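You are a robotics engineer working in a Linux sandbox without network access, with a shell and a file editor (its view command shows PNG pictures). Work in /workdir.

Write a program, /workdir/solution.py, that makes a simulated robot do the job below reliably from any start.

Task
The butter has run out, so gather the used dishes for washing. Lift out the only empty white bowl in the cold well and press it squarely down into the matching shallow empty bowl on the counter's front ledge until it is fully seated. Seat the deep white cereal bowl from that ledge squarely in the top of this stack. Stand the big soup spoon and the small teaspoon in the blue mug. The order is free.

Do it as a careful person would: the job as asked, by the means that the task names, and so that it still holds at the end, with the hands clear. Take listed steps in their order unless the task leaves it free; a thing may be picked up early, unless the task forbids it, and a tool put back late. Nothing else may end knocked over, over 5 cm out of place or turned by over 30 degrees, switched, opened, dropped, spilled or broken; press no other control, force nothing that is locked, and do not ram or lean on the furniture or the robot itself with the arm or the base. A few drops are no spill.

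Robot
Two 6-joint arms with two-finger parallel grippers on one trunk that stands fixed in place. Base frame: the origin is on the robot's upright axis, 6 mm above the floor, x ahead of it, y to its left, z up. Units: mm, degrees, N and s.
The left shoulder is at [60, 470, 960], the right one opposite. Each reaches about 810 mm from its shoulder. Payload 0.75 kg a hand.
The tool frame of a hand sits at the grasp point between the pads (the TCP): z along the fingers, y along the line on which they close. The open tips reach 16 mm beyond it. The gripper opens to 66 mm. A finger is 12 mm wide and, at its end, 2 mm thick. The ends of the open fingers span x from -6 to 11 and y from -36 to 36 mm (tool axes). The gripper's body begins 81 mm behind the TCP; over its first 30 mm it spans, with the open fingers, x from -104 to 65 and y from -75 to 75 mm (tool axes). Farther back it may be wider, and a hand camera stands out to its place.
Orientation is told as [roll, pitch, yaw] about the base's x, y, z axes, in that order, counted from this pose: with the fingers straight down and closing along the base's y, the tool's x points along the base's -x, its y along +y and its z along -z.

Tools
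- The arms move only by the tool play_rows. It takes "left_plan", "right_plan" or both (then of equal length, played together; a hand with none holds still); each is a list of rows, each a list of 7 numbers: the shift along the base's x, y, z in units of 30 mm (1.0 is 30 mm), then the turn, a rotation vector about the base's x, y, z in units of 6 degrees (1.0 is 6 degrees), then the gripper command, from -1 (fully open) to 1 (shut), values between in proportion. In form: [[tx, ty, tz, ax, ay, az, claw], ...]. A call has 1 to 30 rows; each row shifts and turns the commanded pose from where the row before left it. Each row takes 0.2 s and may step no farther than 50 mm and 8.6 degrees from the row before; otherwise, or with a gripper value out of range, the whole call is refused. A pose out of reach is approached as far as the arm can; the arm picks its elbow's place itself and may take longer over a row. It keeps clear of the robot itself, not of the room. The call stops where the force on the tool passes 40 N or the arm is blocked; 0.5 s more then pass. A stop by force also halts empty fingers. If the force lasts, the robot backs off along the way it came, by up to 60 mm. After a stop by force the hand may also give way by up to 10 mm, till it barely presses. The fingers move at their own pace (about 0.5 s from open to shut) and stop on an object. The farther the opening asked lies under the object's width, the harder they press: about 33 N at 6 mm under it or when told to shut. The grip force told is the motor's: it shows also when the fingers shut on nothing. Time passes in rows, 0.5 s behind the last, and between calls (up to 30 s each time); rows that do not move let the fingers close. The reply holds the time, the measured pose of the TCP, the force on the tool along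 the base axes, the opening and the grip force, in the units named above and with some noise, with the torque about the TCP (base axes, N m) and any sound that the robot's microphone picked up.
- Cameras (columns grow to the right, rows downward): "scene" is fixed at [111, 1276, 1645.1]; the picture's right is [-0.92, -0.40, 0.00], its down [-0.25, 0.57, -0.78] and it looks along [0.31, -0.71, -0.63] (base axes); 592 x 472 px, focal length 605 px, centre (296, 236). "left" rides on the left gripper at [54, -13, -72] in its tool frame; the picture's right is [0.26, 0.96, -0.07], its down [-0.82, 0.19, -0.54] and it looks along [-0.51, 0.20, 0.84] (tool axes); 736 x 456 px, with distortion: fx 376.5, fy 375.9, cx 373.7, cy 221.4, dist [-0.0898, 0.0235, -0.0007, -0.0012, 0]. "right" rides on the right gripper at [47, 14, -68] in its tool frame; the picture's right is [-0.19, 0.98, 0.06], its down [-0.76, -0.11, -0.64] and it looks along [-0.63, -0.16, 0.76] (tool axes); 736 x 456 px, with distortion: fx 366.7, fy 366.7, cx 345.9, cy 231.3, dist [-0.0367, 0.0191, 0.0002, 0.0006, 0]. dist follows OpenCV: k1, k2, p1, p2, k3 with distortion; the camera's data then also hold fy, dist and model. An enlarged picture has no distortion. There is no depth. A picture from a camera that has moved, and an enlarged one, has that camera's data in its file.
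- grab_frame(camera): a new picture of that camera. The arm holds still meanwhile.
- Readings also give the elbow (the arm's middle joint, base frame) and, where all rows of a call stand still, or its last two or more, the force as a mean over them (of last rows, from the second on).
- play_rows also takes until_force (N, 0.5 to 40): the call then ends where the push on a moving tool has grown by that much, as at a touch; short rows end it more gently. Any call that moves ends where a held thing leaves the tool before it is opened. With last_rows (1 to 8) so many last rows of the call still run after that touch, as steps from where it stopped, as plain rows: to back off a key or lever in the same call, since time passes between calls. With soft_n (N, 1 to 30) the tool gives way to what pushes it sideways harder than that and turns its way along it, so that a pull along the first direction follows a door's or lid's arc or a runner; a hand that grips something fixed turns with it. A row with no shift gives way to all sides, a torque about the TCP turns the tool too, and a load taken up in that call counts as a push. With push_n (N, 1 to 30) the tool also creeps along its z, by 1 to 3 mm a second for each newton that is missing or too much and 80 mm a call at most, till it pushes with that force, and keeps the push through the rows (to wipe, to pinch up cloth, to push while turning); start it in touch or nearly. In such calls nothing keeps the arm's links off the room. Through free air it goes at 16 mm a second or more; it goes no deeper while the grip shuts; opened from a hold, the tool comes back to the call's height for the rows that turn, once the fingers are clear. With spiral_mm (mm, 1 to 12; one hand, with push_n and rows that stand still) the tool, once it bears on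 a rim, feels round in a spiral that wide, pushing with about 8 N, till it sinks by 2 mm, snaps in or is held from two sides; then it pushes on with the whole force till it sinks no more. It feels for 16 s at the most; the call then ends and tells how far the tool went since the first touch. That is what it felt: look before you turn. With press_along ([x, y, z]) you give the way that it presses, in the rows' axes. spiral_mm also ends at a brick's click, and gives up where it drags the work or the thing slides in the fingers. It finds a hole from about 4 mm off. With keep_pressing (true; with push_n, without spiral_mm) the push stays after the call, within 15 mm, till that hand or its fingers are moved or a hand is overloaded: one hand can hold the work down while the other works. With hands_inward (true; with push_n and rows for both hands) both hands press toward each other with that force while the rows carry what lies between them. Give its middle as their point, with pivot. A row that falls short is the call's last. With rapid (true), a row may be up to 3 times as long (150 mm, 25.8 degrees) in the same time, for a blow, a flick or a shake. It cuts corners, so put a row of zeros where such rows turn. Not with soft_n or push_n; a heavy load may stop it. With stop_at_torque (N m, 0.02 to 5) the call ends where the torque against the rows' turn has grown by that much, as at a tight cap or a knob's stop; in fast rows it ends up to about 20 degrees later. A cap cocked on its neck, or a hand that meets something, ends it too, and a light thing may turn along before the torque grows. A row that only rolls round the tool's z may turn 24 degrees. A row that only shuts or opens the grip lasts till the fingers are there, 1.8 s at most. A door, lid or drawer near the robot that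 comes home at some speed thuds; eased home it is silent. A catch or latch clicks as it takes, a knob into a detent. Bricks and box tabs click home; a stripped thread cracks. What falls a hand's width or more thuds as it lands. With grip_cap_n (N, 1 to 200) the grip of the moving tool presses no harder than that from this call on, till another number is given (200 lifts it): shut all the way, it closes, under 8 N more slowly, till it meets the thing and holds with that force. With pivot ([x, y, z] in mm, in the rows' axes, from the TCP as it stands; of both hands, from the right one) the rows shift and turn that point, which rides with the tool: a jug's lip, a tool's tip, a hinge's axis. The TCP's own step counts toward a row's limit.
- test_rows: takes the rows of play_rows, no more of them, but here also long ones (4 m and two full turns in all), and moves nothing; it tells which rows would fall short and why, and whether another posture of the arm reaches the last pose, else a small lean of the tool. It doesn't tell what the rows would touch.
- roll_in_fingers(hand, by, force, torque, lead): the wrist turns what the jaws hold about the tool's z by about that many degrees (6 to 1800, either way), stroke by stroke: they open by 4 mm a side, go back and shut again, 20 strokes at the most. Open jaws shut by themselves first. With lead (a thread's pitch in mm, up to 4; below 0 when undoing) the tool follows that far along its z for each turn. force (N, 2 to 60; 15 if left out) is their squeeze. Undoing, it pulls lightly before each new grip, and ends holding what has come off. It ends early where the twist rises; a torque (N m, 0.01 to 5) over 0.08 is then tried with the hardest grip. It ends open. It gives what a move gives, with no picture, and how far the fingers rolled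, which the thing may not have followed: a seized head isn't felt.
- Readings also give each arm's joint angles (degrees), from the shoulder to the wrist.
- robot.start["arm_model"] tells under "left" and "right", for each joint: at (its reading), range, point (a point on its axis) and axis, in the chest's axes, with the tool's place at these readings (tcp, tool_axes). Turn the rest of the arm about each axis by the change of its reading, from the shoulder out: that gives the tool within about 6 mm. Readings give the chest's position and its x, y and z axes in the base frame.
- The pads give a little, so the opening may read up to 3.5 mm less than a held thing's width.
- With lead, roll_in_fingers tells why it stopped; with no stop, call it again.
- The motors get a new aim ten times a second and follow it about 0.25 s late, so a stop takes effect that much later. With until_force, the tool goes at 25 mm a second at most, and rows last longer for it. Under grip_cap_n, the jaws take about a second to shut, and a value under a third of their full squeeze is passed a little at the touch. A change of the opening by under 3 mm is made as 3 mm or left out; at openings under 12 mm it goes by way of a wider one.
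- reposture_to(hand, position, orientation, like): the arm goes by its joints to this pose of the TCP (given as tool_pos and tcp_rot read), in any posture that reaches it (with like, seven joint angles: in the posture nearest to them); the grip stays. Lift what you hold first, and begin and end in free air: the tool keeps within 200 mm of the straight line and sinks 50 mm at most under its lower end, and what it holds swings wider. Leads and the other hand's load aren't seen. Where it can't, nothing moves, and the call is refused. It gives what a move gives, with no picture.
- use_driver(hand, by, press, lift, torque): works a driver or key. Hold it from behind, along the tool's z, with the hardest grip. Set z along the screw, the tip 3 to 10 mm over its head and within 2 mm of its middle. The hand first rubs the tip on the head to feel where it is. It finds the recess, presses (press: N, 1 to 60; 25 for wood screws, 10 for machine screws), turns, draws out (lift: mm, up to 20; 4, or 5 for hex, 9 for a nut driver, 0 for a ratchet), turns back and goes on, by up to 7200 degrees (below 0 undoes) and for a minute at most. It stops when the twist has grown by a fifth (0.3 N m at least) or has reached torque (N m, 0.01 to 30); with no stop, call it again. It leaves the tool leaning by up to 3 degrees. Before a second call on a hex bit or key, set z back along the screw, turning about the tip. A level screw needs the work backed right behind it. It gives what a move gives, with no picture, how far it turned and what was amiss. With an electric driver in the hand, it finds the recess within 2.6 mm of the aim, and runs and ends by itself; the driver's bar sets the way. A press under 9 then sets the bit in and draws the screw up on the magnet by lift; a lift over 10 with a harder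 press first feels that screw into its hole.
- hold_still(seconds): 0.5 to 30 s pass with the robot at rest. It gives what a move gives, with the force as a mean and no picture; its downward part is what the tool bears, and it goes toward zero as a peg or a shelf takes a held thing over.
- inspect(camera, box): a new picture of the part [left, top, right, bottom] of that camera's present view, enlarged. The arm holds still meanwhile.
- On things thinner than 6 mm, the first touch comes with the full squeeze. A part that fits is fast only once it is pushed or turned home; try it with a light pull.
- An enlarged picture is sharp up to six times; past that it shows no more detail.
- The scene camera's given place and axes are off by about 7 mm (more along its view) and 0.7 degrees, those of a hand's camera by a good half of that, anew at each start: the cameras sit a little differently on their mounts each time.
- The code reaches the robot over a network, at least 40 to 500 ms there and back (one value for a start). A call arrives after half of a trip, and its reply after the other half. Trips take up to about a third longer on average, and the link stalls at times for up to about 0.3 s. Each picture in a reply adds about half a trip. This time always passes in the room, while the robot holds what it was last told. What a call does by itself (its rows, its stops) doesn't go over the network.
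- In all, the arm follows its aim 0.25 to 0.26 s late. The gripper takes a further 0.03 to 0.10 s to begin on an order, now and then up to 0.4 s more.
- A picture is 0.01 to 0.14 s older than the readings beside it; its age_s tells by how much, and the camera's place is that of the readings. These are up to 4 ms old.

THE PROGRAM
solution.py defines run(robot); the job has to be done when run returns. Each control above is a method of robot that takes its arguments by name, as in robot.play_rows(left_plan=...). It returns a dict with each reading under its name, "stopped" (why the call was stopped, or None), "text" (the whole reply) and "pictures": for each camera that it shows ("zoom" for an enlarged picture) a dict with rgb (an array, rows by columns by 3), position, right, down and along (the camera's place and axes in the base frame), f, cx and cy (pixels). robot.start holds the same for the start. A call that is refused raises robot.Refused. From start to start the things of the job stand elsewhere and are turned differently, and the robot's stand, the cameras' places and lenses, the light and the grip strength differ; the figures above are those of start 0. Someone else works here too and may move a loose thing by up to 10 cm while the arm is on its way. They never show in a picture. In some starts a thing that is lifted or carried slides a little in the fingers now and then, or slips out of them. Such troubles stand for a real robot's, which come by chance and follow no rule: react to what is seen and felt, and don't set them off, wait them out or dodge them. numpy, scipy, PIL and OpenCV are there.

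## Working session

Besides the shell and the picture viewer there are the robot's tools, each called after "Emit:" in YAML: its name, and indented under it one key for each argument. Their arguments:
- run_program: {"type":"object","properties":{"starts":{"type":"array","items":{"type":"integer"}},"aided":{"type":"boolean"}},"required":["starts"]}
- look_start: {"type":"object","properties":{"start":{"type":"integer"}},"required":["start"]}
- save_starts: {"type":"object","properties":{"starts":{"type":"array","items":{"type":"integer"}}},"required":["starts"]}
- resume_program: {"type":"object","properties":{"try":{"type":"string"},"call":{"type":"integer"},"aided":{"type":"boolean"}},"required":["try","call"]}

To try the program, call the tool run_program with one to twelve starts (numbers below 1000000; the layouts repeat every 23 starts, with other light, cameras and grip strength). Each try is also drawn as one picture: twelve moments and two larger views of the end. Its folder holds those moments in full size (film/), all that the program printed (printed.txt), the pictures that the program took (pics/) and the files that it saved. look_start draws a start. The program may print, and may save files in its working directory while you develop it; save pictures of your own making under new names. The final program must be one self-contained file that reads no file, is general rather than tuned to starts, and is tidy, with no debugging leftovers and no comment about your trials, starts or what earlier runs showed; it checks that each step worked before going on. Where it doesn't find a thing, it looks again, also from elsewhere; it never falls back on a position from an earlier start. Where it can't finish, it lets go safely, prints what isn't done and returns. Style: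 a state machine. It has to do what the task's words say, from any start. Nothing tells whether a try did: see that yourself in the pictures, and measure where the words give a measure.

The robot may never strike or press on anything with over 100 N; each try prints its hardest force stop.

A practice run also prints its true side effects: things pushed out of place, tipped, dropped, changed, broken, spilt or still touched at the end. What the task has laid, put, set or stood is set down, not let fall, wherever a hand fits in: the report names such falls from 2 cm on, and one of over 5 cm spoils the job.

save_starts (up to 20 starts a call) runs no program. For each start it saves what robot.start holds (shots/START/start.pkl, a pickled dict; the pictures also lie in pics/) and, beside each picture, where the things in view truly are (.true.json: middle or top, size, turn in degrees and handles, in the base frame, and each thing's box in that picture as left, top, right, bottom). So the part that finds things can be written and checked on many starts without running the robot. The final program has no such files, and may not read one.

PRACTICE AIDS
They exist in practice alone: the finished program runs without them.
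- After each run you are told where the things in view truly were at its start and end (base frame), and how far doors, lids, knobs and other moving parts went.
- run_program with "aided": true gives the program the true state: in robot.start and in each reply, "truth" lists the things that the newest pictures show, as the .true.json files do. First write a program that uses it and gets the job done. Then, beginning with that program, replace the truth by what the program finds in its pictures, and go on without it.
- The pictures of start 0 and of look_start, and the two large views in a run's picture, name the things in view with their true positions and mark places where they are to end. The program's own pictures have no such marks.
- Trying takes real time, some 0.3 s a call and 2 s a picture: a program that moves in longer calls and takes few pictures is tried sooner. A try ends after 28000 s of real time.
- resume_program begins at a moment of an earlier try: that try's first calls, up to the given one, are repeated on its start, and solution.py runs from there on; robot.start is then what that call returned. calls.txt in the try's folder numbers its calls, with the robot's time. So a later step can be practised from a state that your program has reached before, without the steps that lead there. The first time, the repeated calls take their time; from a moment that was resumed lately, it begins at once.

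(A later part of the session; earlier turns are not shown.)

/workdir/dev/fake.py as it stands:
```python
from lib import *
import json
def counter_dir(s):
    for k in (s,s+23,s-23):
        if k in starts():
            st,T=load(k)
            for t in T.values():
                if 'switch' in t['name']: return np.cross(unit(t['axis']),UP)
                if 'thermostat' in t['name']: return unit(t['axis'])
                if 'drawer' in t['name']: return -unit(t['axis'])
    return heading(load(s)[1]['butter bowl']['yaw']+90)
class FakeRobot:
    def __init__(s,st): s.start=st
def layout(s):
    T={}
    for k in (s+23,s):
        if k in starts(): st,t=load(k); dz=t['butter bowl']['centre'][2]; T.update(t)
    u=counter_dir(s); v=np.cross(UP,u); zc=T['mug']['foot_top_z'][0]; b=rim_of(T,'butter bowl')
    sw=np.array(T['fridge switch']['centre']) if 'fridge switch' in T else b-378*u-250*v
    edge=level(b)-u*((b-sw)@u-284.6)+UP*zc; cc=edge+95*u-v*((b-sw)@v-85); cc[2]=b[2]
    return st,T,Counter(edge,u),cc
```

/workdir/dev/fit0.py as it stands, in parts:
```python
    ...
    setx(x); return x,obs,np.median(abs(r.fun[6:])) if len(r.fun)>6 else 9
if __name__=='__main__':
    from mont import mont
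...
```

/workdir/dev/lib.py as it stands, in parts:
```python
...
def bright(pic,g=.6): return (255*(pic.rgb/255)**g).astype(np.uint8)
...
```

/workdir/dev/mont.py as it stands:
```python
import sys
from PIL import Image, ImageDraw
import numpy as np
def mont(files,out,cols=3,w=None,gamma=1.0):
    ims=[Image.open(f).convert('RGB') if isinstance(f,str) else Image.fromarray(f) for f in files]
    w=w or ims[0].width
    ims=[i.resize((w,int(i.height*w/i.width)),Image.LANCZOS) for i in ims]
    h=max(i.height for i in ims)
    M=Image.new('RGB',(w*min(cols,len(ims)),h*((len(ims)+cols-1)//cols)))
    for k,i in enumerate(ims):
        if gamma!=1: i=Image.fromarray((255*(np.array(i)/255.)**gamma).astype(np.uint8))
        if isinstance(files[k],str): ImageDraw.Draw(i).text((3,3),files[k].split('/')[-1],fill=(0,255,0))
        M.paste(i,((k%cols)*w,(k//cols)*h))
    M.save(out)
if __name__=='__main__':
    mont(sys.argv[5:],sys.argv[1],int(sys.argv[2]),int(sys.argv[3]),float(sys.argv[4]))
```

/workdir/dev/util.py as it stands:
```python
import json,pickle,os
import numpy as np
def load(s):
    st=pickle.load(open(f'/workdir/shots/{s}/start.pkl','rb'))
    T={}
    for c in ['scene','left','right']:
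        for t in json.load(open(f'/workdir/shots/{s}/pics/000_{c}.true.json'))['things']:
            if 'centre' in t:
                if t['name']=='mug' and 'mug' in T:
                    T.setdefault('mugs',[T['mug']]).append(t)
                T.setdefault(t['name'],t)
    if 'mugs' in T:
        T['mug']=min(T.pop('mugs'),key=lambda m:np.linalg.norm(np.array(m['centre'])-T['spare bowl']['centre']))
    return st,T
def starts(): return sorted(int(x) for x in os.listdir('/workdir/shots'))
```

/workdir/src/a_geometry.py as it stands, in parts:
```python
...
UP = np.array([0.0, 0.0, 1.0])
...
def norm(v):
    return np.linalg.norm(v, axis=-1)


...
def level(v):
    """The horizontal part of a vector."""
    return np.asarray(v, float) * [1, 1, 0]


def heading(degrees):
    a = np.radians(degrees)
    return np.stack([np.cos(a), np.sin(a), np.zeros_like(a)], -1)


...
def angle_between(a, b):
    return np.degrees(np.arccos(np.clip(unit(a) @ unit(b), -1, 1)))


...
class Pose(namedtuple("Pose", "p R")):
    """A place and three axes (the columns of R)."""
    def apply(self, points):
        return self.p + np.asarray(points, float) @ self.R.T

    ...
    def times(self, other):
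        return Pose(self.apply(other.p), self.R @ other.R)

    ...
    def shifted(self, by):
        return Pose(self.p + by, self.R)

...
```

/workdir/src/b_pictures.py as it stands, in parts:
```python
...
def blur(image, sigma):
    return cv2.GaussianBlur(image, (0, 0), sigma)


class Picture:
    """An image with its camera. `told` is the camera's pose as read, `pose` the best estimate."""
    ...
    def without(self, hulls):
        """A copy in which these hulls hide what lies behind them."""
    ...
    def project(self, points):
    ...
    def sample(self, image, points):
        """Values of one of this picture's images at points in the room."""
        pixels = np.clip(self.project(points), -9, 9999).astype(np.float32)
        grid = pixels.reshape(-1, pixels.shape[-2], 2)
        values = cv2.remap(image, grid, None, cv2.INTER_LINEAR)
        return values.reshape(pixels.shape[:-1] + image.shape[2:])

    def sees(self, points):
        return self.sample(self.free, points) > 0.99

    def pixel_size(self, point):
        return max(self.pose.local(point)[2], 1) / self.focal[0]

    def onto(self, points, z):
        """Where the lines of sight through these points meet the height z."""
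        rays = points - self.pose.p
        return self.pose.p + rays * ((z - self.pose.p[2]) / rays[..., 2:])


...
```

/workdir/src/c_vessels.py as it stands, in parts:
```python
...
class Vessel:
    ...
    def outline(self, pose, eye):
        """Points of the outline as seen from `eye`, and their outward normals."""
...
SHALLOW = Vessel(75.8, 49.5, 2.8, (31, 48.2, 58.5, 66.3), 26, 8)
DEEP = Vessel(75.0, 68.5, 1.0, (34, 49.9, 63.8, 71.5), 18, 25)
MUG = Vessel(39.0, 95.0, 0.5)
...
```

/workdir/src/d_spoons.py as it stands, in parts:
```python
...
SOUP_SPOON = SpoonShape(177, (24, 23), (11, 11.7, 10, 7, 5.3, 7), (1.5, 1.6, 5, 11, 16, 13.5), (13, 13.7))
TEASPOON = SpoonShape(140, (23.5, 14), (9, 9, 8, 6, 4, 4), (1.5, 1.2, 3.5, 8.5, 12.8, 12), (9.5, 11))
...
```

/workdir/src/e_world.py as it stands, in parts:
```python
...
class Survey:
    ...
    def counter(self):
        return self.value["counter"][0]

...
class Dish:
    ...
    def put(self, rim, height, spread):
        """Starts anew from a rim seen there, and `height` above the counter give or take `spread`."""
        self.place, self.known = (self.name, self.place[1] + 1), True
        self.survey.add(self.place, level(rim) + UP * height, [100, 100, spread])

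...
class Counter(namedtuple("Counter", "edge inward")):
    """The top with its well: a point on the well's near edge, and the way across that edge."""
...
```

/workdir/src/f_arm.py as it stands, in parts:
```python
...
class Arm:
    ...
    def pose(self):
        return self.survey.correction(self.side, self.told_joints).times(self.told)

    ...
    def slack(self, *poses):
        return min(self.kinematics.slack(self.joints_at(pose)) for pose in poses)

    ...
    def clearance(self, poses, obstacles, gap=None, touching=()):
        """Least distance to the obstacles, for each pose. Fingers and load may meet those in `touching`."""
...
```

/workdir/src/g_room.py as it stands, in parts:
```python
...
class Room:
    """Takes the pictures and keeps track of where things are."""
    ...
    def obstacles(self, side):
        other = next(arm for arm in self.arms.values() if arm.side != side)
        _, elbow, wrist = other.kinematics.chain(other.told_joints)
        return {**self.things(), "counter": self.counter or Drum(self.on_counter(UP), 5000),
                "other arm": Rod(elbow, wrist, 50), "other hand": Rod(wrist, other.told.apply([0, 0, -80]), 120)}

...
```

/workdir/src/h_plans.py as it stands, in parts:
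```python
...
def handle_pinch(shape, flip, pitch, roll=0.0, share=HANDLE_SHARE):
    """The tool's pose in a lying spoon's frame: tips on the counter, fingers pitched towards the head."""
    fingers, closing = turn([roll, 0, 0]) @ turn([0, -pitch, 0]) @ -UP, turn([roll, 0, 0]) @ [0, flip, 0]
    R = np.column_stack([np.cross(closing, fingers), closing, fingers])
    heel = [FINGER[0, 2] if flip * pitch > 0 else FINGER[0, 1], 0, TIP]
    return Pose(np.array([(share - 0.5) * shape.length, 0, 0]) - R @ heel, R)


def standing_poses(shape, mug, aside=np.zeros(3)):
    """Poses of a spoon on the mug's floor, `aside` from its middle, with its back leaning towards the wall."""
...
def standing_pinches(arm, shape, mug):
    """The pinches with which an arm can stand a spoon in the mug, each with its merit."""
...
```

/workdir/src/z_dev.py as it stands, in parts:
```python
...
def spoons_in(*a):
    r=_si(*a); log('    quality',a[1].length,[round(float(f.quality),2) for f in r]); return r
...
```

```bash
cd /workdir && grep -v sight runs/010_start19/log.txt | sed -n '/find_spoon/,$p' | head -70 | cut -c1-190; grep -v -e sight -e play runs/010_start20/log.txt | head -32 | cut -c1-190; ls runs/010_start19 | tr '\n' ' '
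```

```text
STATE find_spoon teaspoon call 18 t 34.5 cpu 5
     play 19 l 17  at [ 365.2  378.4 1119.5] err [-0.3  0.7  0.2] [-0.2  0.1  0.1] F [-14.9   5.3 -11.7] gap 66.0 
    quality 140 [0.49, 0.38, 0.34, 0.23, 0.19]
    quality 177 [0.75, 0.28, 0.28, 0.24, 0.21]
  spoons soup spoon err [3.  2.2 1.9] yaw 0.2
     play 21 l 7  at [ 459.6  260.2 1113.2] err [-0.5 -1.  -0.1] [ 0.1 -0.1  0.1] F [-22.5  13.5 -16.7] gap 66.0 
    quality 140 [0.55, 0.48, 0.39, 0.37, 0.37]
  spoons teaspoon err [-194.3  -23.9    4.5] yaw -113.1
     play 23 l 6  at [ 564.7  205.9 1058.4] err [-0.3 -0.9  0.4] [ 0.   0.1 -0.3] F [-26.   14.3 -11.4] gap 66.0 
    quality 140 [0.33, 0.31, 0.29, 0.28]
  spoons
    quality 140 [0.36, 0.33, 0.32, 0.31, 0.29]
  spoons
SETBACK Setback('the teaspoon is not where it was')
STATE recover teaspoon call 24 t 56.8 cpu 19
     play 25 l 6  at [ 565.1  206.2 1116.5] err [ 0.3  0.4 -1.9] [ 0.2  0.2 -0.2] F [-9.3  4.8 -4.8] gap 66.0 
STATE find_spoon teaspoon call 25 t 62.8 cpu 19
     play 26 l 12  at [ 367.   378.1 1124.1] err [ 1.5 -0.4  2.9] [ 0.3 -0.9  0.4] F [15.4 -6.2  8.7] gap 66.0 
    quality 140 [0.33, 0.32, 0.28, 0.22, 0.2]
  spoons
     play 28 l 7  at [ 458.3  264.1 1114.6] err [-1.9  2.  -0.6] [-0.2  0.6 -0.1] F [-22.8  13.1 -16.3] gap 66.0 
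    quality 140 [0.46, 0.43, 0.42, 0.38, 0.38]
  spoons
     play 30 l 13  at [ 370.4  530.3 1121.5] err [ 1.3 -0.4  0.3] [ 0.4 -0.2  0.1] F [15.4  1.9  8.1] gap 66.0 
    quality 140 [0.26, 0.23, 0.19, 0.19, 0.15]
  spoons
     play 32 l 16  at [ 341.5  197.  1147.8] err [-0.8 -0.1 -0.3] [ 0.   0.4 -0.2] F [-13.5  14.5 -16.5] gap 66.0 
    quality 140 [0.79, 0.46, 0.4, 0.38, 0.3]
  spoons teaspoon err [1.4 1.7 4. ] yaw 0.7
     play 34 l 5  at [ 426.1  198.8 1081.2] err [ 0.3  0.7 -0.6] [-0.  -0.5 -0.1] F [-19.8  14.1 -11. ] gap 66.0 
    quality 140 [0.78]
  spoons teaspoon err [0.1 1.6 3.9] yaw 0.8
  ERR shal1 [ 1.4 -1.4  2.8] cere1 [ 0.1 -1.7  4.5] butt1 [ 0.3 -1.   1.4] blue2 [ 68.8 -81.2   4.3] counter 909.9
  GRASP left 65 clear 48 [447.1 197.5 928.3] fingers [ 0.5  0.  -0.9] q [-27.8  15.5 100.  -24.6  50.3  68.5] turns [0. 0.] relay None
STATE take_spoon teaspoon call 35 t 95.4 cpu 36
     play 36 l 10  at [ 449.4  196.  1037.6] err [ 2.2 -1.5 -0.7] [0.4 0.4 0.2] F [16.5 -9.9  5.1] gap 34.0 
     play 37 l 2  at [ 446.4  197.8 1006.2] err [-0.8  0.3  2.9] [-0.3 -0.3 -0.1] F [ 9.4 -4.8  4.6] gap 34.0 
     play 38 l 2  at [446.7 197.9 973. ] err [-0.4  0.4 -0.3] [-0.2 -0.   0. ] F [ 2.7 -2.5  7.1] gap 34.0 
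  handle True teaspoon err [0.1 2.9 3.9] yaw 0.8
     play 40 l 1  at [448.7 198.1 953. ] err [ 0.3  0.3 -0.3] [ 0.1  0.2 -0.1] F [ 3.3 -2.5  6. ] gap 34.0 
     play 41 l 1  at [449.4 198.2 939.7] err [ 1.   0.4 -0.6] [ 0.1 -0.   0.1] F [ 4.  -1.1  6.6] gap 34.0 
     play 42 l 1  at [449.1 198.4 934.9] err [0.7 0.6 0.7] [ 0.2 -0.1  0.3] F [ 3.6 -1.   5.5] gap 34.0 
     play 43 l 0 {'push_n': 3, 'press_along': [0, 0, -1]} at [448.9 198.1 925.3] err   F [3.  1.1 9.9] gap 34.2 
     play 44 l 0  at [448.9 196.7 925.3] err   F [ 5.3 -2.1  8.9] gap 6.6 
     play 45 l 2  at [445.7 198.2 938.2] err [-3.2  1.4 -7. ] [ 0.6  1.  -0.4] F [-2.3  0.1 -9.9] gap 6.6 
     play 46 l 3  at [449.4 197.1 970.1] err [ 0.5  0.4 -0.2] [ 0.1 -0.   0.1] F [ -2.2   2.  -10.8] gap 6.6 
STATE carry_spoon teaspoon call 46 t 113.4 cpu 36
     play 47 l 13  at [ 602.4  341.7 1147.7] err [ 0.1 -2.1  1.9] [-0.4  1.2 -0.3] F [-14.8   6.6  -8.6] gap 6.6 
     play 48 l 2  at [ 604.4  343.7 1125.2] err [ 2.1 -0.2 -0.6] [ 0.1 -0.1 -0.1] F [18.9 -8.6  7.6] gap 6.6 
  TRUE teaspoon [606.0, 345.0, 1093.0] moved [154. 176. 180.] yaw -169.0 tilt 79 z [1023.0, 1163.0]
  HELD pic teaspoon err [ 3.7 -0.2  1.5] in tool [3.4 1.  1.8] tilt 78.5 79
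     play 50 l 6  at [ 534.5  426.2 1148.8] err [-0.5 -0.6  2.1] [ 0.1 -0.1  0.1] F [15.  -6.4  4.4] gap 6.6 
     play 51 l 2  at [ 534.7  426.8 1126.3] err [-0.3  0.  -0.4] [-0.2 -0.2  0.1] F [13.3 -5.   4. ] gap 6.6 
  TRUE teaspoon [537.0, 430.0, 1094.0] moved [-69.  85.   1.] yaw -156.0 tilt 79 z [1024.0, 1164.0]
  HELD pic teaspoon err [ 2.7 -1.2  1.7] in tool [2.6 2.2 0.4] tilt 78.6 79
  ERR shal1 [ 1.1 -1.3  3.4] cere1 [-0.3 -1.7  5.1] butt1 [-0.7 -1.1  1.3] blue3 [ 1.8 -1.1  5.6] counter 910.5
  HELD end teaspoon err [ 2.5 -1.   2. ] in tool [2.7 2.  0.2] tilt 78.6 79
STATE stand_spoon teaspoon call 52 t 125.5 cpu 37
     play 53 l 1  at [ 534.4  427.1 1114.1] err [-0.1  0.6  1. ] [-0.  -0.3 -0.2] F [ 6.8 -2.3  3.9] gap 6.6 
     play 54 l 2  at [ 534.4  427.4 1094.4] err [-0.2  0.9  2.3] [-0.  -0.   0.4] F [ 2.3 -2.   6.1] gap 6.6 
     play 55 l 2  at [ 534.4  426.3 1066.1] err [-0.2 -0.2 -1. ] [ 0.1  0.1 -0.1] F [ 2.4 -0.4  6.5] gap 6.6 
     play 56 l 2  at [ 534.2  425.9 1042. ] err [-0.3 -0.6 -0.1] [ 0.   0.2 -0.2] F [ 2.6 -3.1  6.1] gap 6.6 
     play 57 l 1  at [ 535.   426.8 1029.6] err [0.5 0.3 0.5] [-0.  -0.1  0.1] F [ 2.4 -0.8  6.6] gap 6.6 
     play 58 l 1  at [ 534.2  427.7 1020. ] err [-0.3  1.2 -1.1] [ 0.  -0.   0.5] F [ 2.7 -1.3  5.6] gap 6.6 
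     play 59 l 1  at [ 535.2  425.7 1017.7] err [ 0.7 -0.8  0.7] [ 0.   0.1 -0.3] F [ 2.7 -1.6  5.2] gap 6.6 
     play 60 l 0  at [ 534.3  425.8 1015.1] err   F [ 4.4 -2.   6. ] gap 22.6 
     play 61 l 11  at [ 493.3  405.9 1054.3] err [ 1.5 -1.3  1.1] [-0.1  0.3 -0.2] F [14.7 -5.2  1.8] gap 22.6 
     play 62 l 5  at [ 491.9  405.7 1100.3] err [-1.4 -0.2 -4. ] [0.4 0.3 0. ] F [-0.3  1.8 -9.7] gap 22.6 
STATE check_spoon teaspoon call 62 t 140.8 cpu 37
     play 63 l 16  at [ 494.8  421.6 1150.1] err [-0.3 -0.1  4.1] [0.4 0.5 0.2] F [-25.8   5.6 -19.8] gap 65.8 
STATE look_round  call 0 t 0 cpu 0
  ERR shal2 [-9.8 -3.6  0.7] cere2 [-8.9 -2.9  2.6] butt1 [-9.5 -2.8 -0.4] blue1 [-9.4 -4.1  2.2] counter 909.8
STATE find_spoon teaspoon call 19 t 29.4 cpu 5
    quality 140 [0.49, 0.42, 0.33, 0.23, 0.23]
    quality 177 [0.66, 0.31, 0.3, 0.29, 0.26]
  spoons soup spoon err [-5.5  9.2  1.7] yaw -0.7
    quality 140 [0.62, 0.51, 0.4, 0.34, 0.26]
  spoons teaspoon err [-269.4   80.2    1.6] yaw -88.3
    quality 140 [0.44, 0.32, 0.28, 0.26, 0.22]
  spoons
    quality 140 [0.4, 0.39, 0.36, 0.34, 0.33]
  spoons
SETBACK Setback('the teaspoon is not where it was')
STATE recover teaspoon call 25 t 50.0 cpu 20
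STATE find_spoon teaspoon call 26 t 55.6 cpu 20
    quality 140 [0.31, 0.3, 0.26, 0.19, 0.15]
  spoons
    quality 140 [0.61, 0.54, 0.33, 0.32, 0.28]
  spoons teaspoon err [-271.    74.8    1.7] yaw -89.2
    quality 140 [0.43, 0.38, 0.34, 0.32, 0.3]
  spoons
    quality 140 [0.43, 0.39, 0.34, 0.33, 0.24]
  spoons
SETBACK Setback('the teaspoon is not where it was')
STATE recover teaspoon call 32 t 72.4 cpu 32
STATE find_spoon teaspoon call 33 t 77.9 cpu 32
    quality 140 [0.38, 0.34, 0.27, 0.24, 0.23]
  spoons
    quality 140 [0.59, 0.52, 0.41, 0.34, 0.3]
  spoons teaspoon err [-269.7   76.3    1.8] yaw -88.8
    quality 140 [0.38, 0.37, 0.34, 0.32, 0.29]
  spoons
calls.txt film film.png k001_look_round_s.pkl k002_look_round_s.pkl k003_look_round_s.pkl k004_look_round_s.pkl k005_look_round_s.pkl k007_look_round_l.pkl k009_look_round_l.pkl k011_look_round_l.pkl k014_look_round_l.pkl k016_look_round_l.pkl k018_look_round_l.pkl k020_find_spoon_l.pkl k022_find_spoon_l.pkl k024_find_spoon_l.pkl k027_find_spoon_l.pkl k029_find_spoon_l.pkl k031_find_spoon_l.pkl k033_find_spoon_l.pkl k035_find_spoon_l.pkl k039_take_spoon_l.pkl k049_carry_spoon_s.pkl k052_carry_spoon_s.pkl k064_check_spoon_l.pkl log.txt pics printed.txt solution.py 
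```

```bash
cd /workdir && cat >> dev/lib.py <<'EOF'
def kept(f):
    k=pickle.load(open(f,'rb')); d=k['pic']; p=Picture.__new__(Picture); p.__dict__=d
    p.pose=Pose(*d['pose']); p.told=Pose(*d['told']); p.tool=d['tool'] and Pose(*d['tool']); p.rgb=d['rgb'].astype(np.float32); p.tone=np.sqrt(p.rgb+4); p.free=d['free'].astype(np.float32)
    return p,k
def shade(p,g=.6):
    im=bright(p,g); im[p.free<.5,0]//=2; return im
def thick(im,pic,P,col=(0,255,0),r=1):
    for u in pic.project(P).reshape(-1,2): cv2.circle(im,np.rint(np.clip(u,-9,9999)).astype(int).tolist(),r,col,-1)
SH={'teaspoon':TEASPOON,'soup spoon':SOUP_SPOON}
EOF
cat > dev/show.py <<'EOF'
from lib import *
import sys
ims=[]
for f in sys.argv[3:]:
    p,k=kept(f); im=shade(p)
    for n,(P,_) in k['spoons'].items(): thick(im,p,Pose(*P).apply(SH[n].outline[::2]))
    if k['held'] and k['item'] in SH and k['item'] not in k['spoons'] and 'carry' in f: thick(im,p,Pose(*k['tool']).times(Pose(*k['held'])).apply(SH[k['item']].outline[::3]),(255,0,255))
    cv2.putText(im,f.split('runs/')[-1][:-4],(4,16),0,.6,(255,255,0),2); ims.append(im)
mont(ims,'/workdir/view/a.png',int(sys.argv[1]),int(sys.argv[2]))
EOF
cd dev; python show.py 3 520 ../runs/010_start19/k*take* $(ls ../runs/010_start20/k*take* | sed -n '1p;7p;8p') ../runs/010_start6/k*take* ../runs/010_start*/k*carry* ../runs/010_start*/k*check*
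```

```text
(no output)
```

View /workdir/view/a.png

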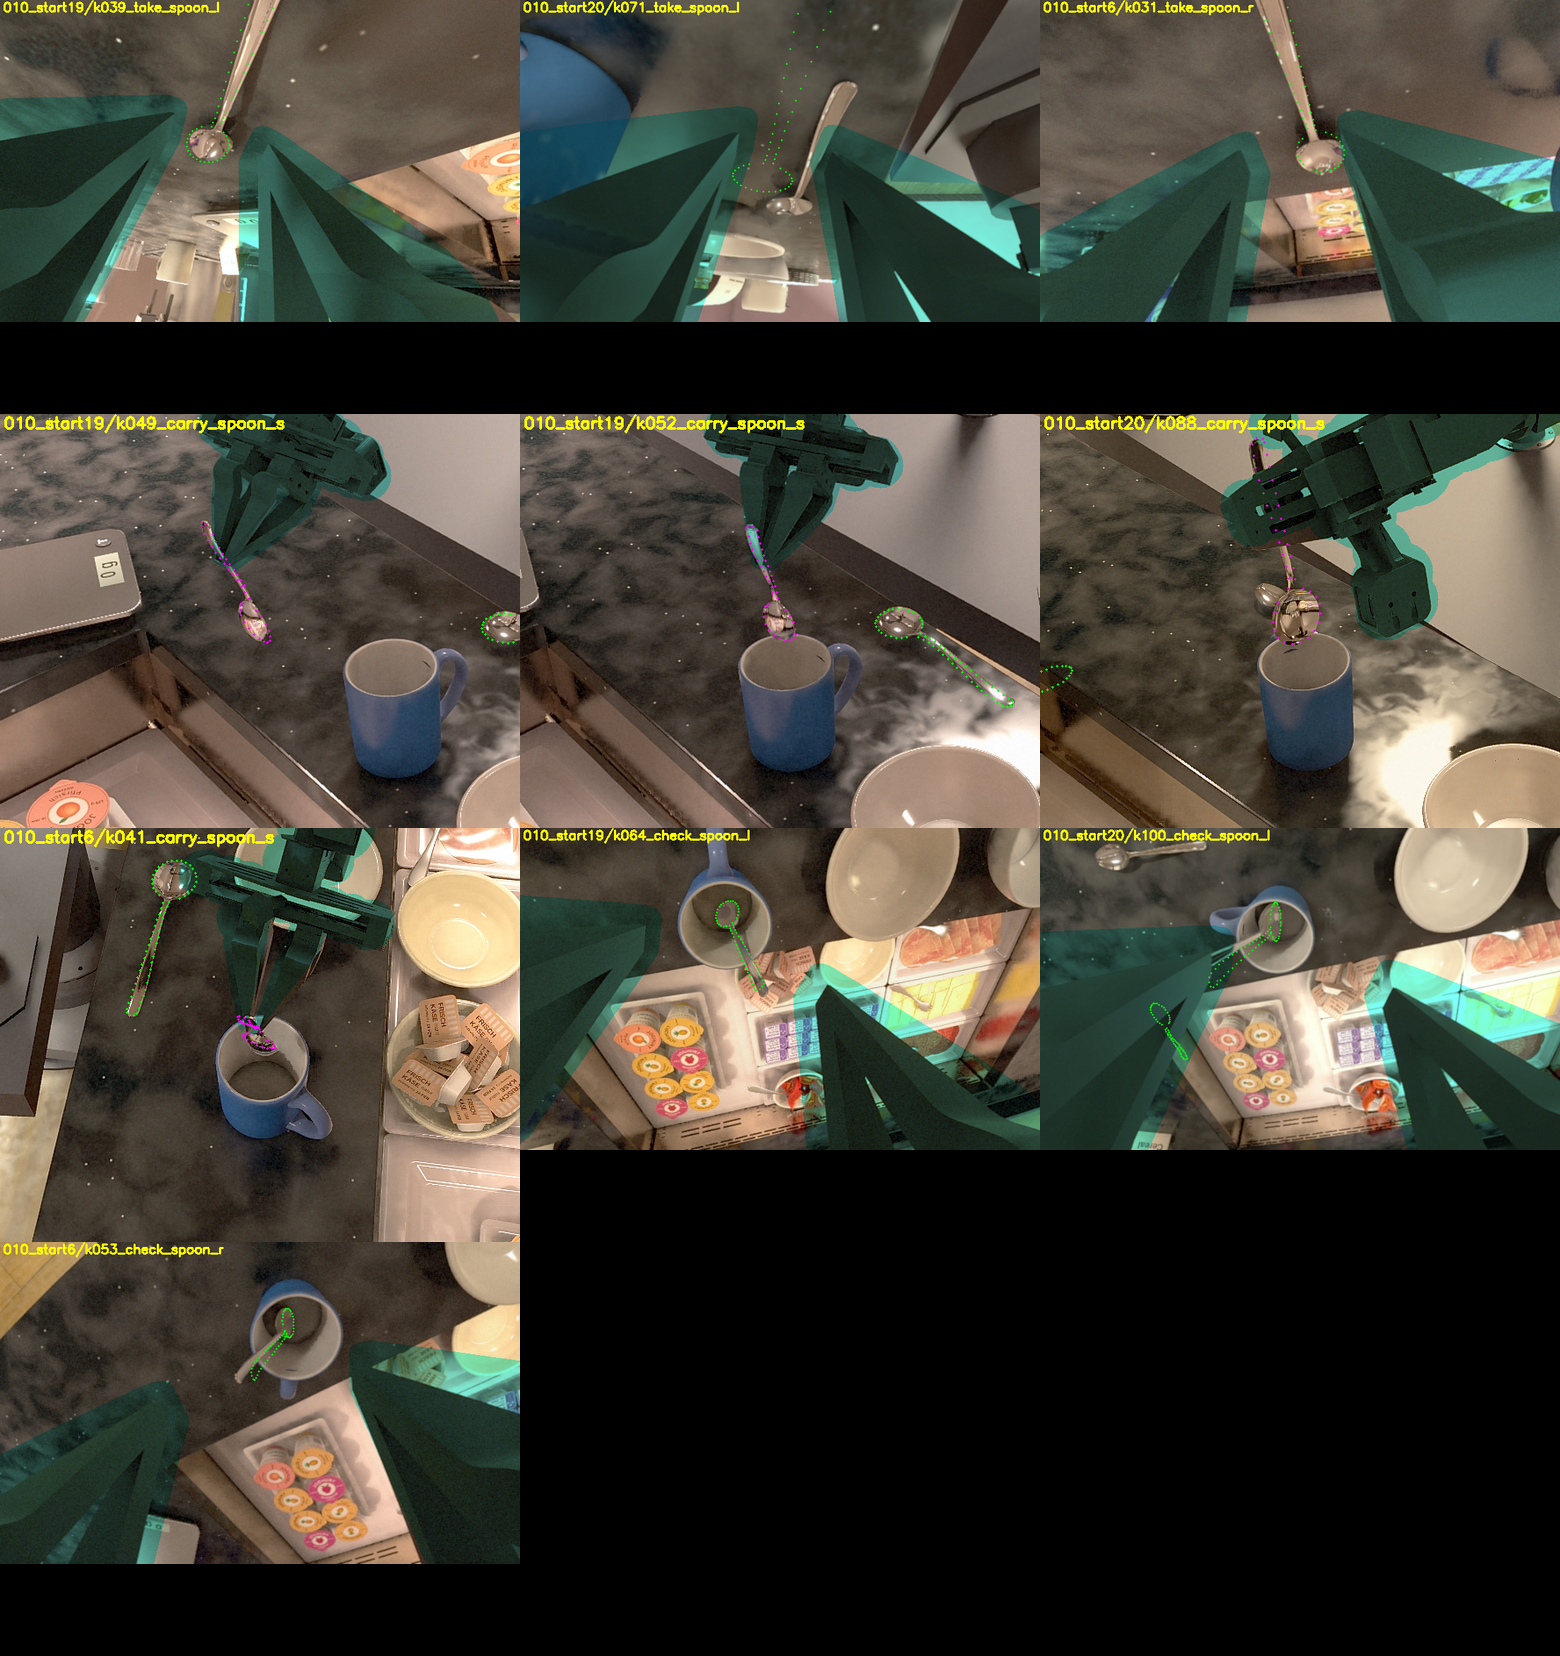

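```bash
cd /workdir && grep -v -e sight runs/010_start19/log.txt | sed -n '/find_spoon soup/,$p' | head -8 | cut -c1-190; grep -n "sight.*mug" runs/010_start19/log.txt | tail -12; cat > dev/t20.py <<'EOF'
from fake import *
def room_of(s,f):
    st,T=load(s); p,k=kept(f); room=Room(FakeRobot(st)); room.counter=Counter(*k['counter']); room.handle=k['handle']; room.survey.value['counter'][0]=room.counter.edge[2]
    for d in room.dishes:
        if d.name in k['rims']: d.put(k['rims'][d.name],k['rims'][d.name][2]-room.survey.counter,1)
    for sp in room.spoons:
        if sp.name in k['spoons']: sp.pose,sp.in_mug=Pose(*k['spoons'][sp.name][0]),k['spoons'][sp.name][1]
    return room
if __name__=='__main__':
    room=room_of(19,'../runs/010_start19/k064_check_spoon_l.pkl'); a=room.arms['left']; sp=room.spoons[1]
    pinch=handle_pinch(sp.shape,1,28); O=room.obstacles('left')
    for P in standing_poses(sp.shape,room.mug):
        t=P.times(pinch); way=[t.shifted(UP*b) for b in (0,55,110)]
        print(round(a.slack(*way)),{n:round(a.clearance(way,{n:o},20,[room.mug.name]).min()) for n,o in O.items() if a.clearance(way,{n:o},20,[room.mug.name]).min()<30})
    print([m for _,m in standing_pinches(a,sp.shape,room.mug)])
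EOF
cd dev; python t20.py
```

```text
STATE find_spoon soup spoon call 64 t 147.1 cpu 37
SETBACK Setback("the soup spoon can't be taken where it lies")
STATE recover soup spoon call 64 t 147.1 cpu 38
     play 65 l 6  at [ 493.8  423.7 1212.6] err [-1.   2.1  2.6] [ 0.3 -0.2  0.5] F [-14.    3.5 -16. ] gap 65.8 
STATE find_spoon soup spoon call 65 t 150.6 cpu 38
SETBACK Setback("the soup spoon can't be taken where it lies")
STATE recover soup spoon call 65 t 150.6 cpu 39
     play 66 l 6  at [ 496.7  422.1 1270.2] err [ 2.9 -1.5 -2.5] [-0.1 -0.1 -0.2] F [14.8 -2.9 14.3] gap 65.8 
5:    sight scene blue mug 0.87 1.00 [-13.1 -16.  -16.3] [ 0.1 -1.6]
8:    sight left blue mug 0.78 1.00 [-5.1 19.9 14.6] [-1.2  2. ]
16:    sight left blue mug 0.75 1.00 [ 0.7 -2.5 -5.6] [1.  0.8]
19:    sight left blue mug 0.89 0.68 [ 3.7 -4.8 -0.2] [-0.2  1.1]
25:    sight left blue mug 0.79 0.68 [ 6.1  1.2 -5. ] [-0.6  0.7]
30:    sight left blue mug 0.82 1.00 [-1.1  1.7 -0.4] [-1.9  1.8]
44:    sight left blue mug 0.80 0.69 [ 5.7  1.  -5.3] [-0.6  0.8]
48:    sight left blue mug 0.82 1.00 [-0.5  1.3 -0.6] [-2.1  1.7]
56:    sight left blue mug 0.85 0.62 [ 10.4   8.9 -11.5] [ 0.5 -0.2]
60:    sight left blue mug 0.67 0.46 [ 71.9 -76.3  -3.5] [-0.4 -0.2]
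82:    sight scene blue mug 0.98 1.00 [-72.   72.9  -6.5] [ 0.  -0.4]
87:    sight scene blue mug 0.79 1.00 [ -8.7 -11.  -10.5] [ 0.4 -1.4]
8 {'teaspoon': -7}
21 {'teaspoon': -5}
33 {'teaspoon': 2}
45 {'teaspoon': -5}
48 {'teaspoon': -7}
37 {'teaspoon': -3}
25 {'teaspoon': 0}
13 {'teaspoon': 1}
0 {'teaspoon': 3}
-11 {'teaspoon': 2}
-18 {'teaspoon': -1}
-25 {'teaspoon': 0}
-32 {'teaspoon': -6}
-39 {'teaspoon': -1}
-43 {'teaspoon': -1}
-43 {'teaspoon': -7}
-39 {'teaspoon': 0}
-32 {'teaspoon': 8}
-25 {'teaspoon': 0}
-18 {'teaspoon': -7}
-11 {'teaspoon': -1}
0 {'teaspoon': -1}
13 {'teaspoon': -6}
25 {'teaspoon': 0}
37 {'teaspoon': -1}
48 {'teaspoon': 2}
45 {'teaspoon': 3}
33 {'teaspoon': 1}
21 {'teaspoon': 0}
8 {'teaspoon': -3}
[]
```

```bash
cd /workdir && grep -e HELD -e ERR runs/010_start20/log.txt | tail -3; grep -e HELD -e ERR runs/010_start6/log.txt | tail -3; cat > dev/t21.py <<'EOF'
# collect spoon candidates (true / false) from kept pictures
from lib import *
import sys,os,time
out='/workdir/dev/spoon_cands'; os.makedirs(out,exist_ok=True)
for f in sys.argv[1:]:
    o=out+'/'+f.split('runs/')[1].replace('/','_')
    if os.path.exists(o): continue
    p,k=kept(f)
    if not k['counter']: continue
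    C=Counter(*k['counter']); zc=C.edge[2]; m=k['rims']['blue mug']; R=[]
    hulls=[r+(MUG if 'mug' in n else DEEP if 'cer' in n else SHALLOW).skin for n,r in k['rims'].items() if r[2]>zc]
    p=p.without(hulls); c=p.onto(p.pose.apply([0,-.21*(p.camera!='scene'),1]),zc)
    for n,sh in SH.items():
        for fit in spoons_in(p,sh,c,200,C.bears):
            kind='false'
            for n2 in SH:
                t=k['T'].get(n2)
                if t and norm(level(fit.pose.p-t['centre']))<70: kind='near'
            t=k['T'].get(n)
            if t and norm(level(fit.pose.p-t['centre']))<16 and angle_between(fit.pose.R[:,0],heading(t['yaw']))<8: kind='true'
            R.append((n,kind,tuple(fit.pose),fit.quality))
    pickle.dump((f,hulls,R),open(o,'wb'))
EOF
cd dev; time (ls ../runs/010*/k*find* ../runs/010*/k*carry* | OMP_NUM_THREADS=1 xargs -P2 -n8 python t21.py); cat > t22.py <<'EOF'
from lib import *
import glob
rows=[]
for o in sorted(glob.glob('spoon_cands/*')):
    f,hulls,R=pickle.load(open(o,'rb')); p,k=kept(f); p=p.without(hulls); tone=blur(p.tone,.7)
    for n,kind,P,q in R:
        if q<.4 and kind!='true': continue
        P=Pose(*P); sh=SH[n]; px=p.pixel_size(P.p); span=max(px,.8)
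        def edge(pts,nrm):
            pts=P.apply(pts); nrm=nrm@P.R.T; al=np.cross(nrm,UP)
            en=lambda d,at=0:((p.sample(tone,pts+at*nrm+d*span)-p.sample(tone,pts+at*nrm-d*span))**2).mean(1)
            a,l=en(nrm),en(al); s=p.sees(pts); return ((a-l)/(a+l+en(nrm,3*span+1.5)+.03))[s].sum()/max(s.sum(),.6*len(s))
        parts=[edge(sh.outline[i],sh.normals[i]) for i in np.split(np.arange(128),[36,52,68,84,120])]
        rows.append((q,n[:3],kind,np.array(parts),p.sees(P.apply(sh.outline)).mean(),px,o[12:-4]))
for kind in ('true','false','near'):
    S=sorted([r for r in rows if r[2]==kind],key=lambda r:r[0]*(1 if kind=='true' else -1))
    print(kind,len(S))
    for r in S[:14]: print(f'  {r[0]:.2f}',r[1],r[3],f'seen {r[4]:.2f} px {r[5]:.2f}',r[6])
EOF
python t22.py
```

```text
  HELD pic soup spoon err [-11.3  -3.8   1.1] in tool [ 3.9 10.9  3.2] tilt 80.4 81
  ERR shal2 [-9.4 -2.8  1.4] cere2 [-8.4 -3.   3. ] butt1 [-10.6  -4.   -1.4] blue1 [-9.6 -2.9  3.1] counter 910.5
  HELD end soup spoon err [-11.3  -3.8   1. ] in tool [ 3.8 10.8  3.3] tilt 80.4 81
  HELD pic teaspoon err [-4.1 -4.   7. ] in tool [ 8.6  2.6 -0.6] tilt 78.1 78
  ERR shal1 [ 1.2 -3.7  6.3] cere1 [ 3.  -2.9  8.2] butt1 [ 4.5 -2.7  0.6] blue1 [-0.6 -4.1  7.6] counter 897.4
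  HELD end teaspoon err [-4.1 -3.7  7.2] in tool [ 8.6  2.8 -1. ] tilt 78.1 78
true 22
  0.43 tea [0.82 0.67 0.   0.   0.81 0.11] seen 0.71 px 0.98 010_start20_k063_find_spoon_l
  0.45 tea [0.81 0.83 0.   0.   0.82 0.01] seen 0.70 px 0.96 010_start20_k021_find_spoon_l
  0.58 sou [0.55 0.45 0.8  0.93 0.56 0.16] seen 1.00 px 0.86 010_start19_k052_carry_spoon_s
  0.64 sou [0.74 0.64 0.28 0.69 0.95 0.61] seen 1.00 px 0.73 010_start6_k025_find_spoon_r
  0.65 sou [0.85 0.67 0.31 0.58 0.96 0.25] seen 1.00 px 0.88 010_start20_k021_find_spoon_l
  0.68 sou [0.89 0.74 0.36 0.59 0.96 0.5 ] seen 1.00 px 0.87 010_start20_k056_find_spoon_l
  0.69 sou [0.86 0.77 0.41 0.54 0.96 0.39] seen 1.00 px 0.86 010_start20_k028_find_spoon_l
  0.69 sou [0.91 0.64 0.43 0.64 0.95 0.73] seen 1.00 px 0.89 010_start20_k063_find_spoon_l
  0.70 tea [0.92 0.56 0.   0.77 0.92 0.62] seen 0.81 px 0.54 010_start6_k027_find_spoon_r
  0.70 sou [0.9  0.8  0.36 0.61 0.96 0.64] seen 1.00 px 0.87 010_start20_k049_find_spoon_l
  0.71 sou [0.89 0.56 0.66 0.6  0.94 0.24] seen 0.82 px 0.71 010_start20_k067_find_spoon_l
  0.72 sou [0.89 0.79 0.46 0.57 0.97 0.11] seen 1.00 px 0.86 010_start20_k035_find_spoon_l
  0.74 sou [ 0.89  0.83  0.49  0.61  0.96 -0.06] seen 1.00 px 0.88 010_start20_k042_find_spoon_l
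  0.75 sou [0.96 0.56 0.76 0.62 0.94 0.52] seen 1.00 px 0.76 010_start19_k020_find_spoon_l
false 52
  0.61 tea [ 0.72  0.66  0.41  0.47  0.88 -0.19] seen 1.00 px 1.16 010_start20_k030_find_spoon_l
  0.60 tea [ 0.77  0.59  0.41  0.53  0.8  -0.1 ] seen 1.00 px 1.15 010_start20_k023_find_spoon_l
  0.59 tea [0.77 0.71 0.46 0.48 0.6  0.01] seen 1.00 px 1.16 010_start20_k044_find_spoon_l
  0.58 tea [ 0.76  0.66  0.48  0.46  0.6  -0.04] seen 1.00 px 1.16 010_start20_k065_find_spoon_l
  0.58 tea [ 0.76  0.68  0.51  0.34  0.7  -0.09] seen 1.00 px 1.16 010_start20_k037_find_spoon_l
  0.57 tea [0.54 0.54 0.46 0.5  0.86 0.13] seen 1.00 px 0.95 010_start6_k023_find_spoon_r
  0.56 tea [ 0.68  0.68  0.43  0.28  0.82 -0.23] seen 1.00 px 1.01 010_start19_k022_find_spoon_l
  0.55 tea [ 0.74  0.62  0.42  0.43  0.62 -0.03] seen 1.00 px 1.16 010_start20_k051_find_spoon_l
  0.55 tea [0.72 0.65 0.46 0.36 0.59 0.03] seen 1.00 px 1.16 010_start20_k058_find_spoon_l
  0.54 tea [0.73 0.32 0.   0.79 0.51 0.  ] seen 0.56 px 0.75 010_start20_k088_carry_spoon_s
  0.54 tea [ 0.79  0.61  0.    0.59  0.86 -0.11] seen 1.00 px 1.21 010_start20_k030_find_spoon_l
  0.53 tea [ 0.75  0.7  -0.02  0.52  0.86 -0.09] seen 1.00 px 1.20 010_start20_k023_find_spoon_l
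  0.52 tea [ 0.6   0.67  0.4   0.22  0.81 -0.12] seen 1.00 px 1.01 010_start19_k029_find_spoon_l
  0.52 tea [ 0.74  0.63 -0.06  0.56  0.86 -0.05] seen 1.00 px 1.22 010_start20_k023_find_spoon_l
near 19
  0.55 tea [ 0.67  0.65  0.52  0.13  0.64 -0.05] seen 0.93 px 0.91 010_start6_k041_carry_spoon_s
  0.52 tea [ 0.85  0.29  0.43  0.32  0.91 -0.16] seen 1.00 px 0.75 010_start19_k020_find_spoon_l
  0.52 tea [0.88 0.47 0.36 0.29 0.76 0.  ] seen 0.91 px 0.71 010_start20_k067_find_spoon_l
  0.51 tea [ 0.95  0.08  0.48  0.41  0.82 -0.07] seen 1.00 px 0.76 010_start19_k027_find_spoon_l
  0.51 tea [ 0.7   0.43  0.52  0.2   0.81 -0.02] seen 1.00 px 0.86 010_start20_k056_find_spoon_l
  0.50 tea [0.82 0.21 0.3  0.47 0.88 0.  ] seen 0.86 px 0.85 010_start19_k052_carry_spoon_s
  0.50 tea [ 0.83  0.31  0.45  0.31  0.76 -0.08] seen 1.00 px 0.72 010_start6_k025_find_spoon_r
  0.50 tea [0.75 0.41 0.04 0.66 0.79 0.  ] seen 0.77 px 0.85 010_start19_k052_carry_spoon_s
  0.49 tea [ 0.66  0.47  0.5   0.19  0.74 -0.02] seen 1.00 px 0.87 010_start20_k049_find_spoon_l
  0.48 tea [ 0.82  0.15  0.49  0.27  0.86 -0.02] seen 1.00 px 0.86 010_start20_k028_find_spoon_l
  0.48 tea [ 0.67  0.5   0.44  0.12  0.81 -0.03] seen 1.00 px 0.88 010_start20_k021_find_spoon_l
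  0.47 sou [ 0.42  0.23  0.78  0.92  0.5  -0.24] seen 1.00 px 0.87 010_start19_k052_carry_spoon_s
  0.47 tea [ 0.38 -0.1   0.55  0.73  0.9  -0.01] seen 1.00 px 0.88 010_start19_k052_carry_spoon_s
  0.46 tea [ 0.84  0.1   0.36  0.31  0.87 -0.07] seen 1.00 px 0.86 010_start20_k035_find_spoon_l
real	2m47.976s
user	4m42.430s
sys	0m0.608s
```

```bash
cd /workdir/dev && cat > t22.py <<'EOF'
from lib import *
import glob
rows=[]
for o in sorted(glob.glob('spoon_cands/*')):
    f,hulls,R=pickle.load(open(o,'rb')); p,k=kept(f); p=p.without(hulls); tone=blur(p.tone,.7)
    for n,kind,P,q in R:
        if q<.3 and kind!='true': continue
        P=Pose(*P); sh=SH[n]; px=p.pixel_size(P.p); span=max(px,.8); seen=p.sees(P.apply(sh.outline)).mean()
        if kind=='true' and seen<.8: continue
        def edge(pts,nrm,K):
            pts=P.apply(pts); nrm=nrm@P.R.T; al=np.cross(nrm,UP)
            en=lambda d,at=0:((p.sample(tone,pts+at*nrm+d*span)-p.sample(tone,pts+at*nrm-d*span))**2).mean(1)
            a,l=en(nrm),K*en(al); s=p.sees(pts); return ((a-l)/(a+l+en(nrm,3*span+1.5)+.03))[s].sum()/max(s.sum(),.8*len(s))
        Q=[q]
        for K in (3,6):
            parts=[edge(sh.outline[i],sh.normals[i],K) for i in sh.parts]; base=(np.mean(parts)+min(parts))/2
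            x=np.linspace(8,45,12); w=sh.width(-sh.length/2)/2
            cont=max(edge(np.column_stack([-sh.length/2-x,0*x+y,0*x+1]),np.tile([0,1.,0],(12,1)),K) for y in (-w-1,-w,0,w,w+1))
            Q+=[base,base-.4*max(cont,0)]
        rows.append((np.array(Q),n[:3],kind,seen,px,o[12:-4]))
for j in range(5):
    print(j)
    for kind in ('true','false','near'):
        v=np.sort([r[0][j] for r in rows if r[2]==kind]); print('  ',kind,len(v),v[:12] if kind=='true' else v[::-1][:12])
EOF
python t22.py
```

```text
0
   true 20 [0.58 0.64 0.65 0.68 0.69 0.69 0.7  0.7  0.71 0.72 0.74 0.75]
   false 179 [0.61 0.6  0.59 0.58 0.58 0.57 0.56 0.55 0.55 0.54 0.54 0.53]
   near 51 [0.55 0.52 0.52 0.51 0.51 0.5  0.5  0.5  0.49 0.48 0.48 0.47]
1
   true 20 [0.37 0.48 0.49 0.52 0.52 0.53 0.53 0.54 0.54 0.56 0.57 0.58]
   false 179 [0.44 0.42 0.42 0.41 0.4  0.39 0.39 0.38 0.37 0.37 0.37 0.34]
   near 51 [0.37 0.37 0.36 0.36 0.35 0.33 0.33 0.31 0.31 0.3  0.3  0.28]
2
   true 20 [0.37 0.48 0.49 0.52 0.52 0.53 0.53 0.54 0.54 0.56 0.57 0.58]
   false 179 [0.33 0.3  0.28 0.26 0.26 0.25 0.24 0.23 0.23 0.23 0.23 0.22]
   near 51 [0.37 0.29 0.28 0.27 0.26 0.25 0.25 0.23 0.23 0.22 0.21 0.2 ]
3
   true 20 [0.2  0.37 0.37 0.38 0.4  0.41 0.42 0.42 0.43 0.43 0.43 0.43]
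   false 179 [0.28 0.27 0.27 0.26 0.24 0.24 0.23 0.23 0.22 0.22 0.22 0.2 ]
   near 51 [0.24 0.23 0.23 0.22 0.2  0.19 0.19 0.17 0.17 0.17 0.17 0.14]
4
   true 20 [0.2  0.37 0.37 0.38 0.4  0.41 0.42 0.42 0.43 0.43 0.43 0.43]
   false 179 [0.19 0.19 0.15 0.14 0.13 0.12 0.12 0.12 0.12 0.1  0.1  0.1 ]
   near 51 [0.23 0.17 0.15 0.14 0.12 0.11 0.11 0.1  0.09 0.09 0.09 0.09]
```

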